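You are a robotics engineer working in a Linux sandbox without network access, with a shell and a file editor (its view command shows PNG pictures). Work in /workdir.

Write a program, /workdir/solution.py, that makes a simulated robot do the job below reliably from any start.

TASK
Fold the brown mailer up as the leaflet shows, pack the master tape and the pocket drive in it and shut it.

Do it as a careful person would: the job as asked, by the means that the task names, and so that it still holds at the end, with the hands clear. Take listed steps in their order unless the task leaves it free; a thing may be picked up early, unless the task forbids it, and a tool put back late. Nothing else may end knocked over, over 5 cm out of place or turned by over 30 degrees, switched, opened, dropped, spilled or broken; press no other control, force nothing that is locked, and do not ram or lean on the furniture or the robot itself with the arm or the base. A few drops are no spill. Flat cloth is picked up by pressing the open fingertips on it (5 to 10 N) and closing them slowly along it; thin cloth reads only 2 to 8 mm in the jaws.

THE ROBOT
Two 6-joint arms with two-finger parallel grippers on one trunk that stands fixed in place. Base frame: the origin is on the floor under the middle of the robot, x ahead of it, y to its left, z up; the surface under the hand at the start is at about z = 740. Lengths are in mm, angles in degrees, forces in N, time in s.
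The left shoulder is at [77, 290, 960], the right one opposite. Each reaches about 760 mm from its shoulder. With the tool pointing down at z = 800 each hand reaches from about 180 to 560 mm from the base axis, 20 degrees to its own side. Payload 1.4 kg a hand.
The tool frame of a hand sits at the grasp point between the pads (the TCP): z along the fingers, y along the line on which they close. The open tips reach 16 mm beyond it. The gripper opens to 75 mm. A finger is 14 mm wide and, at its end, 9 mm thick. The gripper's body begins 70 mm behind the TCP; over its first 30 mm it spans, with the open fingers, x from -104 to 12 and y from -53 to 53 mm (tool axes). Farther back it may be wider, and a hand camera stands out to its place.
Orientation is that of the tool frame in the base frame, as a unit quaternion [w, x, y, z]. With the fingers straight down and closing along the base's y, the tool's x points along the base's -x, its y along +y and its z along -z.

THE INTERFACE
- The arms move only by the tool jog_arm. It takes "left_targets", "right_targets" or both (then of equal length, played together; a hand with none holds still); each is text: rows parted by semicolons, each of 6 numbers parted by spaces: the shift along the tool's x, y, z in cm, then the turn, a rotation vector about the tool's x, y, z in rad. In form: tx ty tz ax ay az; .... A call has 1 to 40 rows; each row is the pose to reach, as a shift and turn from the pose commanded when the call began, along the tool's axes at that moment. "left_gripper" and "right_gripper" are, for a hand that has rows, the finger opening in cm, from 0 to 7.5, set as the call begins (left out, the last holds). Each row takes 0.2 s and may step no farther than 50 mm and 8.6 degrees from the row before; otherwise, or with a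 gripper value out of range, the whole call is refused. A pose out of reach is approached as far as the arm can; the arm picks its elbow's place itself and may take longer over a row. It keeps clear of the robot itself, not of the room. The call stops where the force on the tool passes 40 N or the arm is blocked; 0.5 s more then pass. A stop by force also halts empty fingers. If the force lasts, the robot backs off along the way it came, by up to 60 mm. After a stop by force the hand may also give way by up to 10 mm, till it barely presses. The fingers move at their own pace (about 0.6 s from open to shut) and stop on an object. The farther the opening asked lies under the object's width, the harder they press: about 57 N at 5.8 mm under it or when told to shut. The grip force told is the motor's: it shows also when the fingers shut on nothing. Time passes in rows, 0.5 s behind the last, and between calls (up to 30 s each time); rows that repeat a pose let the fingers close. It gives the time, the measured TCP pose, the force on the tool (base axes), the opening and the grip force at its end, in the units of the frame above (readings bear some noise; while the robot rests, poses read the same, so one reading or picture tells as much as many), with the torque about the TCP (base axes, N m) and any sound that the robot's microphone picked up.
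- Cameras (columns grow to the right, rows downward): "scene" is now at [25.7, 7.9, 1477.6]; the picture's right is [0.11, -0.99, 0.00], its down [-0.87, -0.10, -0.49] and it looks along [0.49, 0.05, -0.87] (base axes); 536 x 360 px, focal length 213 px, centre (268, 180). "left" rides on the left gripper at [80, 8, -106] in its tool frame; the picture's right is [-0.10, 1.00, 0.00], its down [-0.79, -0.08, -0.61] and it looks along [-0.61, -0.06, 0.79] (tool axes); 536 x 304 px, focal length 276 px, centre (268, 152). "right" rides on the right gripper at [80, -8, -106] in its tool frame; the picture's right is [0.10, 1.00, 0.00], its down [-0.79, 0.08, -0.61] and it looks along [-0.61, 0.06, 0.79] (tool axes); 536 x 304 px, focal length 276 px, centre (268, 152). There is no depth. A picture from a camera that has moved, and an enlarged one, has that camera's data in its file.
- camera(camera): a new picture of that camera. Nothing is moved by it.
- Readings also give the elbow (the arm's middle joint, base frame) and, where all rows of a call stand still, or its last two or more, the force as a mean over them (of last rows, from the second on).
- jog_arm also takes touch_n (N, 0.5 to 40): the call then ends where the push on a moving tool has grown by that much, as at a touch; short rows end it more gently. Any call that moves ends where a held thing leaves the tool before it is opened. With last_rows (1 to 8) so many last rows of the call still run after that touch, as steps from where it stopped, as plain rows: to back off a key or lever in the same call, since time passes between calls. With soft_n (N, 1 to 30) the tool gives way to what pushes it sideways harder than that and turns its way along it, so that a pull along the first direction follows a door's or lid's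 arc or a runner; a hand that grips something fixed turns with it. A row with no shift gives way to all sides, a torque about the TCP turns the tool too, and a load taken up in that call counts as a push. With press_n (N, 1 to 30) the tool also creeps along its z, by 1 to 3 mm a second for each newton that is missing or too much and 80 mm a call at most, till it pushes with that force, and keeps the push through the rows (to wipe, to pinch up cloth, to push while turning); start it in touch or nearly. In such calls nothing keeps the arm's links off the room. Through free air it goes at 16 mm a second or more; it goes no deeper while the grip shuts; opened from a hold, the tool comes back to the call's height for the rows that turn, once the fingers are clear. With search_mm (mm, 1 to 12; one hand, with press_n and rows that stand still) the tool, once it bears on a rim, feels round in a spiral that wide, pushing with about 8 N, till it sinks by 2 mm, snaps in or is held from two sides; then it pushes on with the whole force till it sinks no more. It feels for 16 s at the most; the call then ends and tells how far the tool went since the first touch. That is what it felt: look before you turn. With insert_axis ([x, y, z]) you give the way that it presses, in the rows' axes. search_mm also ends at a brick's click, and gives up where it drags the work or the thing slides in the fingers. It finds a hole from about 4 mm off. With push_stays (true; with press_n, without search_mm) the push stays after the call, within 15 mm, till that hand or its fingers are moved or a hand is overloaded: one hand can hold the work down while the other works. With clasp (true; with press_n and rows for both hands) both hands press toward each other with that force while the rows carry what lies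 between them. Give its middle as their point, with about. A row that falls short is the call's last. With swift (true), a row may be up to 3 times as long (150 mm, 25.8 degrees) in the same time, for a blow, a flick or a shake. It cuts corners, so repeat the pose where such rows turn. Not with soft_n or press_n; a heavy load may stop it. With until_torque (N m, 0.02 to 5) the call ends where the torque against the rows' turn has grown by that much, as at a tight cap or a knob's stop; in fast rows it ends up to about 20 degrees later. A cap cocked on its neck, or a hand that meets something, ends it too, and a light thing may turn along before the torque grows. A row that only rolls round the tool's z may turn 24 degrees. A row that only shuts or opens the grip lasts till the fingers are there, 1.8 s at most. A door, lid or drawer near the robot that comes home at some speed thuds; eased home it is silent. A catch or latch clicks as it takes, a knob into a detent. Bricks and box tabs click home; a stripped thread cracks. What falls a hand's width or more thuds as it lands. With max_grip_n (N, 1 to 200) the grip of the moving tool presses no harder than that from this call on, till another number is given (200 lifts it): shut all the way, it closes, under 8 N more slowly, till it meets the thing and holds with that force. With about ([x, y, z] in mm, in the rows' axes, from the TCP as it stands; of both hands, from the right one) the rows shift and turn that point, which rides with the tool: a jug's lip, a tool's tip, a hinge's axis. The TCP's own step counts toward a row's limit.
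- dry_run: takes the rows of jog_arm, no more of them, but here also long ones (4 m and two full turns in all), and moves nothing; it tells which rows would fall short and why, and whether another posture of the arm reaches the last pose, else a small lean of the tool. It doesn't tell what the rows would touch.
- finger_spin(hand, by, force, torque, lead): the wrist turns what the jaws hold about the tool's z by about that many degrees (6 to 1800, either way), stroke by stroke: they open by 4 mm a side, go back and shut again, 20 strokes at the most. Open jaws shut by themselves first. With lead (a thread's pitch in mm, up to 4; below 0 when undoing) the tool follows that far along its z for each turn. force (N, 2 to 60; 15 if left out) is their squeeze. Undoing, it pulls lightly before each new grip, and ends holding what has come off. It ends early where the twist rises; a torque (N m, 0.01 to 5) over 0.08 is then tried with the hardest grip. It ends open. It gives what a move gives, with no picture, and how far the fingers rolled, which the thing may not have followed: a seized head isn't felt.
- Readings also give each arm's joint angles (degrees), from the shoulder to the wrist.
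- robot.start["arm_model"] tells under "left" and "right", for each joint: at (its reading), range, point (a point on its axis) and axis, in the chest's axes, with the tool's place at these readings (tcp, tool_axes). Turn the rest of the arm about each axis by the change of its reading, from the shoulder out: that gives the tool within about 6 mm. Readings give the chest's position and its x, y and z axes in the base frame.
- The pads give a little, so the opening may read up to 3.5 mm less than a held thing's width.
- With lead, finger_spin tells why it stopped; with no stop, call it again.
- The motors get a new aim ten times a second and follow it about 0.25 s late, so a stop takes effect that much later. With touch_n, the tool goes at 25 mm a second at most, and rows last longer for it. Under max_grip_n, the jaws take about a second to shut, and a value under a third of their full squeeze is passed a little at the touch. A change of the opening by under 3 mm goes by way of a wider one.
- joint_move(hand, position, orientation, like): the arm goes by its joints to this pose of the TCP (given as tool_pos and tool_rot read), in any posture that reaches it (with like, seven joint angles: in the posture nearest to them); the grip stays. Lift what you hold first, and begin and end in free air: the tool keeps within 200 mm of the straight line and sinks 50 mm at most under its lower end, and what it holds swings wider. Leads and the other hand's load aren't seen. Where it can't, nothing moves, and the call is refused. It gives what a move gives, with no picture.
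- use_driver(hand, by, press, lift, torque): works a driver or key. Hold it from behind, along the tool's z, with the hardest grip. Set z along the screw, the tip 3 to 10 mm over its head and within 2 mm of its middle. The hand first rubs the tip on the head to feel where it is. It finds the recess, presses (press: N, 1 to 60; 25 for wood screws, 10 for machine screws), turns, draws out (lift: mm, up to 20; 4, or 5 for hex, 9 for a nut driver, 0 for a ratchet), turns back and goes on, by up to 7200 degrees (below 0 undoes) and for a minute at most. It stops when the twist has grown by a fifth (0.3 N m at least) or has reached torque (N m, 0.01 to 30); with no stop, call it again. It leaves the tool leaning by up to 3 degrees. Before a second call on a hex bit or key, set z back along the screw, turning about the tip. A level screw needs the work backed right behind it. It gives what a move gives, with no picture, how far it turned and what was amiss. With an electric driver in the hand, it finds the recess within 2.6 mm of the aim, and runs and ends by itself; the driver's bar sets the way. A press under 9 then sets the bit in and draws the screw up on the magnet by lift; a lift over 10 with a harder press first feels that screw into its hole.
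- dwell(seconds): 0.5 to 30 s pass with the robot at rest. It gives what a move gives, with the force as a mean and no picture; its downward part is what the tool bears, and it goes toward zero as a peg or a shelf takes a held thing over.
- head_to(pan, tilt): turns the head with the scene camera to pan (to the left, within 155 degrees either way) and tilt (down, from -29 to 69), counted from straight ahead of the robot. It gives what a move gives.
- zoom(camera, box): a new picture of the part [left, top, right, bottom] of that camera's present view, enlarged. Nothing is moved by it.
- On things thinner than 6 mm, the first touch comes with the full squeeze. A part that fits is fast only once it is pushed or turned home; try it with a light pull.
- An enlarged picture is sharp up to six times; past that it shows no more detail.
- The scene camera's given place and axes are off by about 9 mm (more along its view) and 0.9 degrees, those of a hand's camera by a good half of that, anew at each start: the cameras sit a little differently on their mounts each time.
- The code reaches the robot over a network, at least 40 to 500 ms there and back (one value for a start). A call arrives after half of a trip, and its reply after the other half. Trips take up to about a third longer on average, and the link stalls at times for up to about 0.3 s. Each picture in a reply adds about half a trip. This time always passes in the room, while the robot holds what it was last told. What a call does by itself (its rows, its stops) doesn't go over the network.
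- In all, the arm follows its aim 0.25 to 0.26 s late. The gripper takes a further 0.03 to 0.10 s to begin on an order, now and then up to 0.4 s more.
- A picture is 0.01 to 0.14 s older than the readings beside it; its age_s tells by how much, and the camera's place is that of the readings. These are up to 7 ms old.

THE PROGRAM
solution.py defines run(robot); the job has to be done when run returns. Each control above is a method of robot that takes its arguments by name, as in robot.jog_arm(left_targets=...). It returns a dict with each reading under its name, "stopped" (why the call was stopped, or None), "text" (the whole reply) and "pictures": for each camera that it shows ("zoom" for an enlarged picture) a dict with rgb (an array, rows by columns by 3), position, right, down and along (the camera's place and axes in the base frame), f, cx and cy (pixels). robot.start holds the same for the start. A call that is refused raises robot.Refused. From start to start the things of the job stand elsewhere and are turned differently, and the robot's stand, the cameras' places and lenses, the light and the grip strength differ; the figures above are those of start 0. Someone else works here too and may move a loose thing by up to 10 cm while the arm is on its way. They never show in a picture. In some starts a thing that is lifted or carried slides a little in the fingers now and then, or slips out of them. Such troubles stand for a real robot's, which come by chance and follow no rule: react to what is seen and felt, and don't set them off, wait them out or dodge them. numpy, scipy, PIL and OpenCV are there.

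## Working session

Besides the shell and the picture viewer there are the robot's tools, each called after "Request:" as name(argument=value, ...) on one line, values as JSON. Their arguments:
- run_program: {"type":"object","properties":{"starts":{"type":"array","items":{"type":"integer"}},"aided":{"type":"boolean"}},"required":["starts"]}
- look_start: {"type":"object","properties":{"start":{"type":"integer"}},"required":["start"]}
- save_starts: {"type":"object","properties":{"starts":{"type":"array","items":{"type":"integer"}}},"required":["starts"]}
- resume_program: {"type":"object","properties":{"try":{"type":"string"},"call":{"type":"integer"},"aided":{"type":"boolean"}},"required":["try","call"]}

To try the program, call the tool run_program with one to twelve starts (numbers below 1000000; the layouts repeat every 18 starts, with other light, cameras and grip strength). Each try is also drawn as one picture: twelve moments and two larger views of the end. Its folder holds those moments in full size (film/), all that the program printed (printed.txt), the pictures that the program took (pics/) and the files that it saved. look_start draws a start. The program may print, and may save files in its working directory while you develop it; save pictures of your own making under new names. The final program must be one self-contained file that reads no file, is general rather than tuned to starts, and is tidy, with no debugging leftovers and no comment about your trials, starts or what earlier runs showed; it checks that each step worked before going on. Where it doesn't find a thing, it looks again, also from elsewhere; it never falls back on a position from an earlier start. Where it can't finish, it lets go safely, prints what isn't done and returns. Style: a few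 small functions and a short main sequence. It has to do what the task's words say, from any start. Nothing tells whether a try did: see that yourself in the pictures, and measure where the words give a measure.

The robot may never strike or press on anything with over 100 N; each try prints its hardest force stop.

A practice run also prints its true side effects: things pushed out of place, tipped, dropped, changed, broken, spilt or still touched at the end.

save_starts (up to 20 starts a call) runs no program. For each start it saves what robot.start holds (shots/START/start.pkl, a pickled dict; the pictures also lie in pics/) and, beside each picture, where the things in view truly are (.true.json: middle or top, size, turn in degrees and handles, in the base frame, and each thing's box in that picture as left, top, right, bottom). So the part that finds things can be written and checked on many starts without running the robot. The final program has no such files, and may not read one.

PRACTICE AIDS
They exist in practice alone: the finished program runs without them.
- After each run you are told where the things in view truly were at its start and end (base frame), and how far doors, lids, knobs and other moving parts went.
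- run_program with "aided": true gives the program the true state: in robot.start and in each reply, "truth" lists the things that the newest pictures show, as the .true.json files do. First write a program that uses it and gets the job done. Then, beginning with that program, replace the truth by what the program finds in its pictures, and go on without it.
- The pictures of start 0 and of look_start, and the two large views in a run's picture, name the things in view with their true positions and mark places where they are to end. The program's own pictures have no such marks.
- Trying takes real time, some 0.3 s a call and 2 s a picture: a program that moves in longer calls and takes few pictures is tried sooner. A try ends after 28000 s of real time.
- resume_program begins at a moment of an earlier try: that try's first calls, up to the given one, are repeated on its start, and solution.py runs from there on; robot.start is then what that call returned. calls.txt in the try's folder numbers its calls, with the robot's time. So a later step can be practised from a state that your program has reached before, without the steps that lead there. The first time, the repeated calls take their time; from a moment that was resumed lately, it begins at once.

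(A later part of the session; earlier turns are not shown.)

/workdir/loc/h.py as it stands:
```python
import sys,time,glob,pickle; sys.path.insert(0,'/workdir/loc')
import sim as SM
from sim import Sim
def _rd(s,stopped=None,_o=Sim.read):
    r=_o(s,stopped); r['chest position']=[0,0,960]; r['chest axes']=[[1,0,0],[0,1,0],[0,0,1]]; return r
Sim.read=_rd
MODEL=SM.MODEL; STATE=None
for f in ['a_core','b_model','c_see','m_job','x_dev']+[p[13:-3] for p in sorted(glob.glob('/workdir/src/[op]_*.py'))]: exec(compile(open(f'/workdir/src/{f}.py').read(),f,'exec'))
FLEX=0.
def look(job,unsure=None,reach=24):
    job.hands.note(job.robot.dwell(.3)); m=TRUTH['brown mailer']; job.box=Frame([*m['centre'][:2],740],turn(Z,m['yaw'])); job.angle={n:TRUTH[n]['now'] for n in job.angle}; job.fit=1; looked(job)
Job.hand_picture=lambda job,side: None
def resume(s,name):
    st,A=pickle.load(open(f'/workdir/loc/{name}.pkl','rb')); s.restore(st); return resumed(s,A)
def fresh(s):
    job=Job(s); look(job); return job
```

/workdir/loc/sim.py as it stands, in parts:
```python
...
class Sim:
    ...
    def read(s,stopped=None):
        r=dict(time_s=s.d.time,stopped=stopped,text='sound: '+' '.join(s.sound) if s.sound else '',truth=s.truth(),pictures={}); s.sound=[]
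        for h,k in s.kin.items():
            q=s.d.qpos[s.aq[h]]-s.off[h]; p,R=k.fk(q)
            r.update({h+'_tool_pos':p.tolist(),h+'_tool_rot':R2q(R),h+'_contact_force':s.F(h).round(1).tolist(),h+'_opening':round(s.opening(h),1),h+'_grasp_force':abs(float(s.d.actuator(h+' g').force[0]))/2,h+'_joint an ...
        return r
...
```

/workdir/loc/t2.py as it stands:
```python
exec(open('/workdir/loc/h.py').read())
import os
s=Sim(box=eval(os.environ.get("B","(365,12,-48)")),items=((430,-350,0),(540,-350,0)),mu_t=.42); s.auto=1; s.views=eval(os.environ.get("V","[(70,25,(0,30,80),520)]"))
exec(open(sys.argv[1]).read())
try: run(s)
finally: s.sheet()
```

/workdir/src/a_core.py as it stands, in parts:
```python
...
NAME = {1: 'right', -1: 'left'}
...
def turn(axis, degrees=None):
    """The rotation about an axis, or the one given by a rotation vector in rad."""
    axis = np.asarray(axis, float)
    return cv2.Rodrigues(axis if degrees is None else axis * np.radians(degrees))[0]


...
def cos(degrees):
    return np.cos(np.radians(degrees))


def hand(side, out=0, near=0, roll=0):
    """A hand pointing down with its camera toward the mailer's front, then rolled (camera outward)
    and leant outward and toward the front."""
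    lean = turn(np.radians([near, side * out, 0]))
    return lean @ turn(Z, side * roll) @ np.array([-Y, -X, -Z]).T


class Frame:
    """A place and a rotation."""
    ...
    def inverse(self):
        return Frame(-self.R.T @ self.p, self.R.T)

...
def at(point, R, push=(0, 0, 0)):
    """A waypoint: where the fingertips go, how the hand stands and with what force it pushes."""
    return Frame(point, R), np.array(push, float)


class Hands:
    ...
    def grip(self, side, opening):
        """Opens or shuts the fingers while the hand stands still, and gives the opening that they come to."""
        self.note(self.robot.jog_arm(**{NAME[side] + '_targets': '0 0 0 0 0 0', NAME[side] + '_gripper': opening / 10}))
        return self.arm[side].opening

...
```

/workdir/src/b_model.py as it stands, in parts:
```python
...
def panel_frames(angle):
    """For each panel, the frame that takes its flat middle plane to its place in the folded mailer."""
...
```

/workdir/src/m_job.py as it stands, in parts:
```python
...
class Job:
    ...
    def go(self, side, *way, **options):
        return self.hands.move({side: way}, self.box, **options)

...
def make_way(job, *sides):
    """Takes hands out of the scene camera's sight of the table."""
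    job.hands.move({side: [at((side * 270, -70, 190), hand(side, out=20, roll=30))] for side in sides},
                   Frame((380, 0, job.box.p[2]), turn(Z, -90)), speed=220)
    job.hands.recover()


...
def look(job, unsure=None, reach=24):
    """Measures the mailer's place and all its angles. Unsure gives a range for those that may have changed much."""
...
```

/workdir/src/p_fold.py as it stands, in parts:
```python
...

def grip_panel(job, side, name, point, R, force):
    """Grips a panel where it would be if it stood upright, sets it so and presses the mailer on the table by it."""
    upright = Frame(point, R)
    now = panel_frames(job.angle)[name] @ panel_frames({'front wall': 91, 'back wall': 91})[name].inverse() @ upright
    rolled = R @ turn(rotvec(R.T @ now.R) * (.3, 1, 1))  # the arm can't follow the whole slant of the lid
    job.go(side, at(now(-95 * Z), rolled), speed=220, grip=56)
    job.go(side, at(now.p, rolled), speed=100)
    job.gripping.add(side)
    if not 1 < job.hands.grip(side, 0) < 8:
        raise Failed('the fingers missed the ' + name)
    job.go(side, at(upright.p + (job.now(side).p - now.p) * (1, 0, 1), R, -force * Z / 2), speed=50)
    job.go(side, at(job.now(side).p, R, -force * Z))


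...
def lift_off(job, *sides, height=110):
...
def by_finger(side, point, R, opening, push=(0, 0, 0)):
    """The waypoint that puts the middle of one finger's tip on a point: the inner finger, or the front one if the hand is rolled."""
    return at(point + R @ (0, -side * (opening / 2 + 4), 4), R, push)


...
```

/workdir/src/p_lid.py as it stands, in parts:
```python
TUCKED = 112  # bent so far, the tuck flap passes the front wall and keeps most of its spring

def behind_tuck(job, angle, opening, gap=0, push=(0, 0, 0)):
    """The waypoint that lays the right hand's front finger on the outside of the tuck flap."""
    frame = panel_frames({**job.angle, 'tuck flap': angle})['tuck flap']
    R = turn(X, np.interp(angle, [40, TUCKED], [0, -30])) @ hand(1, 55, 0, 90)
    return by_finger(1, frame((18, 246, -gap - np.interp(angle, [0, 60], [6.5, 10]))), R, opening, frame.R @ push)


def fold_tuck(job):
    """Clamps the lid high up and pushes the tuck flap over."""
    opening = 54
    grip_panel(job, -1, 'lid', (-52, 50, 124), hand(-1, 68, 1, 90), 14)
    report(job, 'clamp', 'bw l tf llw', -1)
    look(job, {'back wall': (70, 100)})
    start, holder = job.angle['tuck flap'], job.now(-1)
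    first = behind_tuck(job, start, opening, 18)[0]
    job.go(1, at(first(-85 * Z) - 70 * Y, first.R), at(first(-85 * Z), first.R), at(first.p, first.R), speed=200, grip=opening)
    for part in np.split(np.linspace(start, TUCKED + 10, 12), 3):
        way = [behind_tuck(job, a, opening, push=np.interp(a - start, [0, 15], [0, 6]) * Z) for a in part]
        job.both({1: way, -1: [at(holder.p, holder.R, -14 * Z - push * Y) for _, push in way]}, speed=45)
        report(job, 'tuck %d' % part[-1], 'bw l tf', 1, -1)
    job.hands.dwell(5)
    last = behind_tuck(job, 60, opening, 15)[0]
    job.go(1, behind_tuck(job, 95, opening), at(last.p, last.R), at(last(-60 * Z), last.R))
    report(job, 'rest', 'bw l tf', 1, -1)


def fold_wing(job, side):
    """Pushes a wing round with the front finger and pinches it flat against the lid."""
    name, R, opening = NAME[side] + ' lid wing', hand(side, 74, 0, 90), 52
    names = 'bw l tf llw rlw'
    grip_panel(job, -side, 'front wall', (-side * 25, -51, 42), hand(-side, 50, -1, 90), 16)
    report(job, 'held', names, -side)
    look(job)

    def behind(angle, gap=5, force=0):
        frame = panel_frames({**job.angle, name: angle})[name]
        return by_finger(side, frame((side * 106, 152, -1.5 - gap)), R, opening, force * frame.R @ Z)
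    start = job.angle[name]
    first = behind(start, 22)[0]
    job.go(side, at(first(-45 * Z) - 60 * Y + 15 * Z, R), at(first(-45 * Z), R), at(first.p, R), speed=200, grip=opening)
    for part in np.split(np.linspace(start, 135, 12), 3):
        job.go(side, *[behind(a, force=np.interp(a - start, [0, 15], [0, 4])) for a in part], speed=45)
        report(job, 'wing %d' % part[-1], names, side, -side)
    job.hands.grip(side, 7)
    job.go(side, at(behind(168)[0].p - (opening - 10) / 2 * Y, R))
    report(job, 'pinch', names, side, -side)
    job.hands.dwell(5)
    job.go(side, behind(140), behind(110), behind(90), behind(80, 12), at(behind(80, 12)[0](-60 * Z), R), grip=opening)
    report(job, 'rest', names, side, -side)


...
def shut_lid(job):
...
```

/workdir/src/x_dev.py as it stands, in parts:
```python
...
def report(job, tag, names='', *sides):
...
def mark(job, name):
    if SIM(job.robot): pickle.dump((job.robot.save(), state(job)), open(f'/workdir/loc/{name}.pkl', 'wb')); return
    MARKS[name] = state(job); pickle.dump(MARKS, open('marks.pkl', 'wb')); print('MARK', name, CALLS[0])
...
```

```bash
cd /workdir && python3 - <<'E'
import re
s=open('src/p_lid.py').read()
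s=s.replace('''def behind_tuck(job, angle, opening, gap=0, push=(0, 0, 0)):''','''def behind_tuck(job, angle, opening, gap=0, push=(0, 0, 0), radius=34):''')
s=s.replace("frame((18, 246, -gap","frame((18, 212 + radius, -gap")
s=s.replace('''    first = behind_tuck(job, start, opening, 18)[0]
    job.go(1, at(first(-85 * Z) - 70 * Y, first.R), at(first(-85 * Z), first.R), at(first.p, first.R), speed=200, grip=opening)
    for part in np.split(np.linspace(start, TUCKED + 10, 12), 3):
        way = [behind_tuck(job, a, opening, push=np.interp(a - start, [0, 15], [0, 6]) * Z) for a in part]
''','''    first = behind_tuck(job, start, opening, 18, radius=43)[0]
    job.go(1, at(first(-85 * Z) - 70 * Y, first.R), at(first(-85 * Z), first.R), at(first.p, first.R), speed=200, grip=opening)
    for part in np.split(np.r_[start + np.arange(3), np.linspace(start + 10, TUCKED + 5, 12)], 3):
        way = [behind_tuck(job, a, opening, push=np.interp(a - start, [0, 3, 40], [2, 7, 6]) * Z, radius=43) for a in part]
''')
s=s.replace('''        frame = panel_frames({**job.angle, name: angle})[name]
        return by_finger(side, frame((side * 106, 152, -1.5 - gap)), R, opening, force * frame.R @ Z)''','''        give = {'back wall': np.interp(force * cos(angle), [-2, 0, 2], [84, job.angle['back wall'], 91]), 'lid': 1.6 * force * cos(angle)}
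        frame = panel_frames({**job.angle, **give, name: angle})[name]
        return by_finger(side, frame((side * 113, 152, -1.5 - gap)), R, opening, force * frame.R @ Z)''')
s=s.replace('''    for part in np.split(np.linspace(start, 135, 12), 3):
        job.go(side, *[behind(a, force=np.interp(a - start, [0, 15], [0, 4])) for a in part], speed=45)''','''    for part in np.split(np.r_[start + np.arange(3), np.linspace(start + 10, 135, 12)], 3):
        job.go(side, *[behind(a, force=np.interp(a - start, [0, 3, 40], [1.5, 5, 4])) for a in part], speed=45)''')
open('src/p_lid.py','w').write(s)
E
cat > loc/a3.py <<'E'
def run(s):
    job=resume(s,'packed'); s.auto=1; look(job)
    def clear(): lift_off(job,1,-1); make_way(job,1,-1); report(job,'away','bw l tf llw rlw'); s.quiet=1; look(job); s.quiet=0
    fold_tuck(job); clear(); mark(job,'tuck')
    if job.angle['tuck flap']<40: return
    for side in NAME: fold_wing(job,side); clear()
    mark(job,'wings')
E
time V="[(15,30,(0,20,100),480)]" python3 loc/t2.py loc/a3.py 2>&1 | grep -v '^look' | cut -c1-250
```

```text
clamp     #81 t=128 box [387  18 742] -89/0 bw=89 l=2 tf=-0 llw=0 L [-54.2  55.  128. ] F [ -0.3  -0.3 -13.9] op 2.9 NEAR L.f|l L.f|llw L.f|tf
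tuck 19   #84 t=134 box [386  19 742] -90/0 bw=87 l=7 tf=9 R [ 17.8  77.5 198.2] F [ 0.1 -6.5 -1.6] op 53.6 L [-53.9  51.6 127.1] F [ -0.5   5.9 -13.6] op 2.9 LIMIT {'trail left': np.float64(14.0)} NEAR L.f|l L.f|llw L.f|tf R.f|tf
tuck 68   #85 t=136 box [386  20 742] -91/0 bw=90 l=4 tf=10 R [ 18.7  74.9 195.1] F [-2.4 -5.5 -8.7] op 53.7 L [-53.9  49.  126.9] F [ -0.4   2.1 -13.8] op 2.9 NEAR L.f|l L.f|llw L.f|tf R.f|tf
tuck 117  #86 t=138 box [385  19 742] -90/0 bw=91 l=1 tf=1 R [ 20.1  81.2 137.4] F [-0.9 -4.3 -5.8] op 53.8 L [-53.8  46.9 126.5] F [ -0.1  -2.5 -13.8] op 2.9 NEAR L.f|l L.f|llw L.f|tf R.f|l R.f|tf
rest      #88 t=141 box [373  16 742] -90/0 bw=91 l=-2 tf=2 R [ 61.5  66.4 222.5] F [ 1.3 -0.2  1.7] op 54.0 L [-51.4  38.5 126.3] F [ -0.2  -1.5 -13.9] op 2.9 NEAR L.f|l L.f|llw L.f|tf R.f|l R.f|tf
away      #95 t=152 box [372  17 742] -90/0 bw=86 l=1 tf=1 llw=0 rlw=0 NEAR L.f|l L.f|llw L.f|tf
real	0m25.655s
user	0m25.659s
sys	0m0.140s
```

```bash
cd /workdir && sed -i "s/(-52, 50, 124), hand(-1, 68, 1, 90), 14)/(-58, 50, 116), hand(-1, 72, 1, 90), 14)/" src/p_lid.py && time V="[(15,30,(0,20,100),480)]" python3 loc/t2.py loc/a3.py 2>&1 | grep -v '^look' | cut -c1-250
```

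```text
clamp     #81 t=129 box [381  19 742] -89/0 bw=86 l=4 tf=-0 llw=0 L [-61.1  52.5 118. ] F [  0.3  -0.  -14.3] op 2.9 NEAR L.f|l L.f|llw
tuck 19   #84 t=135 box [379  20 742] -90/0 bw=84 l=8 tf=23 R [ 17.5  76.9 194.9] F [ 0.1 -5.9 -1. ] op 53.7 L [-60.4  55.9 117.2] F [ -0.3   6.  -13.6] op 2.8 LIMIT {'trail left': np.float64(14.6)} NEAR L.f|l L.f|llw R.f|tf
tuck 68   #85 t=137 box [379  20 742] -90/0 bw=86 l=5 tf=69 R [ 17.8  58.9 174. ] F [ 0.1 -4.  -4.1] op 53.8 L [-60.3  54.4 117.1] F [ -0.2   2.2 -13.8] op 2.9 LIMIT {'trail left': np.float64(13.9)} NEAR L.f|l L.f|llw R.f|tf
tuck 117  #86 t=139 box [379  20 742] -90/0 bw=89 l=1 tf=116 R [ 17.2  54.7 145.9] F [-2.2  0.2 -8.1] op 54.1 L [-60.3  51.8 117. ] F [  0.2  -2.3 -13.9] op 2.8 NEAR L.f|l L.f|llw R.f|tf
rest      #88 t=142 box [376  22 742] -88/0 bw=85 l=4 tf=70 R [ 61.5  72.1 222.8] F [ 1.3 -0.2  1.7] op 54.0 L [-64.   52.6 116.6] F [  2.3  -2.  -14.7] op 2.9 NEAR L.f|l L.f|llw R.f|tf
away      #95 t=153 box [376  22 742] -88/0 bw=84 l=1 tf=68 llw=0 rlw=0 NEAR L.f|l L.f|llw
held      #101 t=161 box [374  20 742] -89/0 bw=84 l=0 tf=68 llw=0 rlw=0 L [-26.2 -53.1  42.5] F [  0.1  -0.  -15.8] op 2.9 NEAR L.f|fw
wing 21   #104 t=168 box [373  19 742] -90/1 bw=91 l=4 tf=60 llw=0 rlw=27 R [108.4  61.   97.3] F [-2.1 -2.7 -0.8] op 51.9 L [-27.9 -52.2  41.8] F [ -0.2  -0.  -15.4] op 2.9 HITS left body|tuck flap 1 NEAR L.body|tf:-0 L.f|fw R.f|rlw
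wing 78   #105 t=170 box [374  20 742] -89/1 bw=91 l=0 tf=59 llw=0 rlw=76 R [83.7 46.  98.4] F [-3.9 -0.3  0.3] op 52.0 L [-28.3 -51.8  41.6] F [ -0.1  -0.1 -15.4] op 2.9 HITS left body|tuck flap 1 NEAR L.body|tf:-0 L.f|fw R.f|rlw
wing 135  #106 t=172 box [376  23 742] -87/0 bw=84 l=-2 tf=59 llw=1 rlw=126 R [ 53.5  70.1 102.8] F [-6.2  2.1 -1. ] op 52.0 L [-29.9 -49.5  41.3] F [  0.8  -0.3 -16. ] op 2.9 NEAR L.body|tf:8 L.f|fw R.f|rlw
pinch     #108 t=174 box [378  25 742] -87/0 bw=84 l=4 tf=59 llw=1 rlw=173 R [ 44.8  66.  105.2] F [-9.4  1.7 -3.6] op 7.4 L [-31.5 -47.8  40.9] F [  1.5  -0.4 -16.3] op 2.8 NEAR L.f|fw R.f|l R.f|rlw
rest      #110 t=178 box [378  26 742] -87/0 bw=84 l=0 tf=59 llw=1 rlw=108 R [144.1  52.6 120.7] F [ 1.  -0.3  0.8] op 52.0 L [-32.4 -48.1  40.4] F [  1.7  -0.4 -16.4] op 2.9 NEAR L.f|fw R.f|l R.f|rlw
away      #115 t=186 box [378  26 742] -87/0 bw=84 l=0 tf=59 llw=1 rlw=108 NEAR L.f|fw
held      #121 t=194 box [378  28 742] -87/0 bw=84 l=-0 tf=59 llw=1 rlw=107 R [ 26.3 -51.1  42.7] F [  0.2  -0.2 -15.8] op 2.9 NEAR R.body|rlw:14 R.f|fw
wing 22   #124 t=201 box [376  29 742] -86/1 bw=91 l=4 tf=59 llw=29 rlw=107 L [-108.7   58.9   95.7] F [ 2.3 -2.4 -0.5] op 51.9 R [ 28.1 -52.4  41.9] F [  0.4  -0.1 -15.4] op 2.9 NEAR L.f|llw R.body|rlw:1 R.body|tf:1 R.f|fw
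wing 78   #125 t=202 box [378  27 742] -87/0 bw=90 l=-0 tf=59 llw=76 rlw=107 L [-83.5  48.8  98.3] F [ 3.4 -0.9  0.8] op 52.0 R [ 28.7 -51.1  41.7] F [  0.2  -0.3 -15.4] op 2.9 HITS right body|tuck flap 1 NEAR L.f|llw R.body|rlw:1 R.body|tf:-1 R.f|fw
wing 135  #126 t=204 box [380  23 742] -88/0 bw=84 l=-3 tf=59 llw=126 rlw=107 L [-52.6  69.9 102.6] F [ 5.9  2.  -0.7] op 52.1 R [ 31.5 -49.2  41.3] F [ -1.2  -0.3 -16.4] op 2.8 NEAR L.f|llw R.body|rlw:2 R.body|tf:12 R.f|fw
pinch     #128 t=206 box [384  20 742] -89/0 bw=84 l=4 tf=59 llw=173 rlw=107 L [-43.9  67.7 105. ] F [ 9.2  1.4 -3.6] op 7.5 R [ 33.8 -46.3  40.8] F [ -2.2  -0.5 -16.7] op 2.8 NEAR L.f|l L.f|llw R.body|rlw:8 R.f|fw
rest      #130 t=210 box [383  20 742] -88/0 bw=84 l=0 tf=59 llw=108 rlw=107 L [-143.8   52.8  121.1] F [-1.2 -0.3  0.8] op 52.0 R [ 34.4 -47.2  40.1] F [ -2.2  -0.4 -16.6] op 2.9 NEAR L.f|l L.f|llw R.body|rlw:11 R.f|fw
away      #135 t=218 box [384  20 742] -88/0 bw=84 l=-0 tf=59 llw=108 rlw=107 NEAR R.body|rlw:13 R.f|fw
real	1m24.386s
user	1m23.202s
sys	0m0.198s
```

```bash
cd /workdir && python3 - <<'E'
s=open('src/p_fold.py').read()
s=s.replace('''def grip_panel(job, side, name, point, R, force):
    """Grips a panel where it would be if it stood upright, sets it so and presses the mailer on the table by it."""
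    upright = Frame(point, R)
    now = panel_frames(job.angle)[name] @ panel_frames({'front wall': 91, 'back wall': 91})[name].inverse() @ upright
''','''def grip_panel(job, side, name, point, R, force, angle=91):
    """Grips a panel that stands about upright, sets its wall to an angle and presses the mailer on the table by it."""
    upright = Frame(point, R)
    now = panel_frames(job.angle)[name] @ panel_frames({'front wall': angle, 'back wall': angle})[name].inverse() @ upright
''')
open('src/p_fold.py','w').write(s)
s=open('src/p_lid.py').read()
s=s.replace("(-side * 25, -51, 42), hand(-side, 50, -1, 90), 16)","(-side * 22, -55, 49), turn(X, 4) @ hand(-side, 62, 0, 90), 16, 86)")
s=s.replace('''    job.hands.grip(side, 7)
    job.go(side, at(behind(168)[0].p - (opening - 10) / 2 * Y, R))
''','''    job.go(side, at(job.now(side).p - 10 * Y, R), grip=30)
    job.hands.grip(side, 9)
''')
open('src/p_lid.py','w').write(s)
E
cat > loc/a3.py <<'E'
def run(s):
    job=resume(s,'tuck'); s.auto=1; look(job)
    def clear(): lift_off(job,1,-1); make_way(job,1,-1); report(job,'away','bw l tf llw rlw'); s.quiet=1; look(job); s.quiet=0
    for side in NAME: fold_wing(job,side); clear()
    mark(job,'wings')
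    shut_lid(job)
E
time V="[(75,20,(0,20,100),480)]" python3 loc/t2.py loc/a3.py 2>&1 | grep -v '^look' | cut -c1-250
```

```text
held      #102 t=162 box [375  21 742] -89/0 bw=84 l=0 tf=68 llw=0 rlw=0 L [-24.  -56.3  49.6] F [ -0.2  -0.2 -15.7] op 2.9 NEAR L.f|fw
wing 21   #105 t=169 box [375  21 744] -89/3 bw=91 l=4 tf=67 llw=0 rlw=26 R [107.5  60.4 100.1] F [-2.4 -2.4 -1.4] op 51.9 L [-24.8 -55.7  48.9] F [ -0.5  -0.3 -15.3] op 2.9 NEAR L.body|tf:9 L.f|fw R.f|rlw
wing 78   #106 t=171 box [376  22 744] -88/2 bw=90 l=1 tf=67 llw=1 rlw=76 R [ 82.7  46.5 100.6] F [-3.6 -0.4  0. ] op 52.0 L [-25.2 -54.8  48.7] F [ -0.2  -0.4 -15.4] op 2.9 NEAR L.body|tf:5 L.f|fw L.f|lwt R.f|rlw
wing 135  #107 t=173 box [378  26 742] -86/0 bw=84 l=-4 tf=67 llw=1 rlw=125 R [ 53.2  72.1 102.9] F [-5.6  1.6 -0.6] op 52.1 L [-27.4 -52.4  48.5] F [  1.7  -0.3 -16.5] op 2.8 NEAR L.f|fw R.f|rlw
pinch     #109 t=175 box [378  26 742] -86/0 bw=85 l=3 tf=67 llw=1 rlw=151 R [ 55.5  59.8 103.2] F [-1.9  0.9 -0.8] op 9.8 L [-27.9 -52.1  48.1] F [  1.9  -0.3 -16.5] op 2.9 NEAR L.f|fw R.f|l R.f|rlw
rest      #111 t=178 box [378  26 742] -87/0 bw=86 l=1 tf=67 llw=1 rlw=93 R [144.1  52.6 120.7] F [ 1.  -0.3  0.8] op 52.0 L [-28.2 -52.2  47.7] F [  1.8  -0.3 -16.4] op 2.9 NEAR L.f|fw R.f|rlw
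away      #118 t=190 box [378  26 742] -87/0 bw=85 l=1 tf=67 llw=1 rlw=93 NEAR L.f|fw L.f|lwt
held      #124 t=198 box [379  28 742] -87/0 bw=84 l=0 tf=67 llw=1 rlw=92 R [ 23.6 -54.7  49.7] F [  0.2  -0.1 -16. ] op 2.9 NEAR R.f|fw R.f|rwt
wing 22   #127 t=205 box [378  28 744] -86/3 bw=91 l=3 tf=67 llw=29 rlw=92 L [-108.1   57.9   97.9] F [ 2.7 -2.  -1.2] op 51.9 R [ 25.2 -55.8  48.8] F [  0.4  -0.2 -15.6] op 2.8 NEAR L.f|llw R.body|rlw:9 R.body|tf:12 R.f|fw R.f|rwt
wing 78   #128 t=206 box [378  27 743] -87/2 bw=89 l=0 tf=67 llw=77 rlw=92 L [-82.9  46.   99.6] F [ 3.8 -0.2  0.2] op 52.0 R [ 25.7 -55.3  48.6] F [  0.   -0.2 -15.8] op 2.9 NEAR L.f|llw R.body|rlw:7 R.body|tf:7 R.f|fw R.f|rwt
wing 135  #129 t=208 box [382  24 742] -88/0 bw=84 l=-4 tf=67 llw=127 rlw=92 L [-52.8  71.1 102. ] F [ 5.6  1.7 -0.4] op 52.1 R [ 27.5 -52.5  48.4] F [ -1.2  -0.3 -16.2] op 2.9 NEAR L.f|llw R.body|rlw:9 R.f|fw R.f|rwt
pinch     #131 t=210 box [382  23 742] -88/0 bw=86 l=3 tf=67 llw=155 rlw=92 L [-54.5  58.5 102.4] F [ 1.7  0.8 -0.7] op 9.7 R [ 28.3 -51.9  48. ] F [ -1.5  -0.3 -16.3] op 2.9 NEAR L.f|l L.f|llw R.f|fw R.f|rwt
rest      #133 t=214 box [382  23 742] -88/0 bw=85 l=1 tf=67 llw=96 rlw=91 L [-143.8   52.7  121.1] F [-1.2 -0.3  0.8] op 52.0 R [ 28.8 -52.3  47.5] F [ -1.7  -0.3 -16.3] op 2.9 NEAR L.f|llw R.f|fw R.f|riw R.f|rwt
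away      #138 t=222 box [382  23 742] -88/0 bw=85 l=1 tf=67 llw=96 rlw=91 NEAR R.f|fw R.f|riw R.f|rwt
push 75   #141 t=228 box [382  23 742] -88/0 bw=84 l=1 tf=83 R [ 18.4  67.6 167.2] F [-0.2 -0.  -3.3] op 54.0 NEAR R.f|tf
push 93   #142 t=229 box [382  23 742] -88/0 bw=84 l=4 tf=105 R [ 18.3  61.  152.6] F [-0.5  0.5 -4.8] op 54.1 NEAR R.f|tf
push 112  #143 t=230 box [382  23 742] -88/0 bw=85 l=5 tf=114 R [ 18.2  59.8 144.6] F [-1.2  0.9 -6. ] op 54.2 NEAR R.f|tf
straddle  #144 t=231 box [382  23 742] -88/0 bw=84 l=4 tf=121 R [ 17.8  56.7 146.3] F [-1.2  1.5 -6.5] op 36.2 NEAR R.f|tf
free      #145 t=232 box [382  23 742] -88/0 bw=84 l=3 tf=121 llw=95 rlw=91 R [ 17.8  56.5 146.1] F [ 0.  0. -7.] op 36.2 NEAR R.f|tf
lid 24    #146 t=234 box [382  22 742] -88/0 fw=86 bw=91 l=28 tf=116 llw=95 rlw=91 R [ 19.1   3.5 129.3] F [ 0.8  2.  -5.2] op 36.3 NEAR R.f|l R.f|tf
lid 48    #147 t=236 box [383  21 742] -88/0 fw=86 bw=91 l=50 tf=112 llw=95 rlw=91 R [ 20.1 -19.7 107.5] F [ 0.   1.9 -2.9] op 36.3 NEAR R.f|l R.f|tf
lid 58    #148 t=237 box [384  21 742] -88/0 fw=86 bw=91 l=60 tf=110 llw=95 rlw=91 R [ 20.3 -26.3  96.2] F [-0.6  2.  -2.9] op 36.3 NEAR R.f|l R.f|tf
lid 70    #149 t=238 box [389  22 742] -87/0 fw=85 bw=91 l=70 tf=102 llw=95 rlw=91 R [ 20.4 -30.8  82. ] F [-1.2  2.2 -2.8] op 36.2 NEAR R.f|l R.f|tf
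let go    #150 t=241 box [388  23 742] -87/0 fw=84 bw=89 l=64 tf=98 llw=95 rlw=91 R [ 19.1 -30.2 100.7] F [-0.7 -2.5 -2.8] op 48.1 NEAR R.f|fw R.f|l R.f|tf
home      #151 t=242 box [383  16 742] -87/0 fw=84 bw=91 l=92 tf=88 llw=95 rlw=91 R [ 26.2 -45.9  70.6] F [ 0.7 -1.8 -4.9] op 48.0 NEAR R.f|l
shut      #153 t=246 box [382  16 742] -87/0 fw=84 bw=91 l=92 tf=88 llw=95 rlw=91 R [ 18.5 -46.7 149.9] F [ 1.5 -0.3  2.2] op 48.0 NEAR R.f|l
real	1m8.095s
user	1m6.233s
sys	0m0.189s
```

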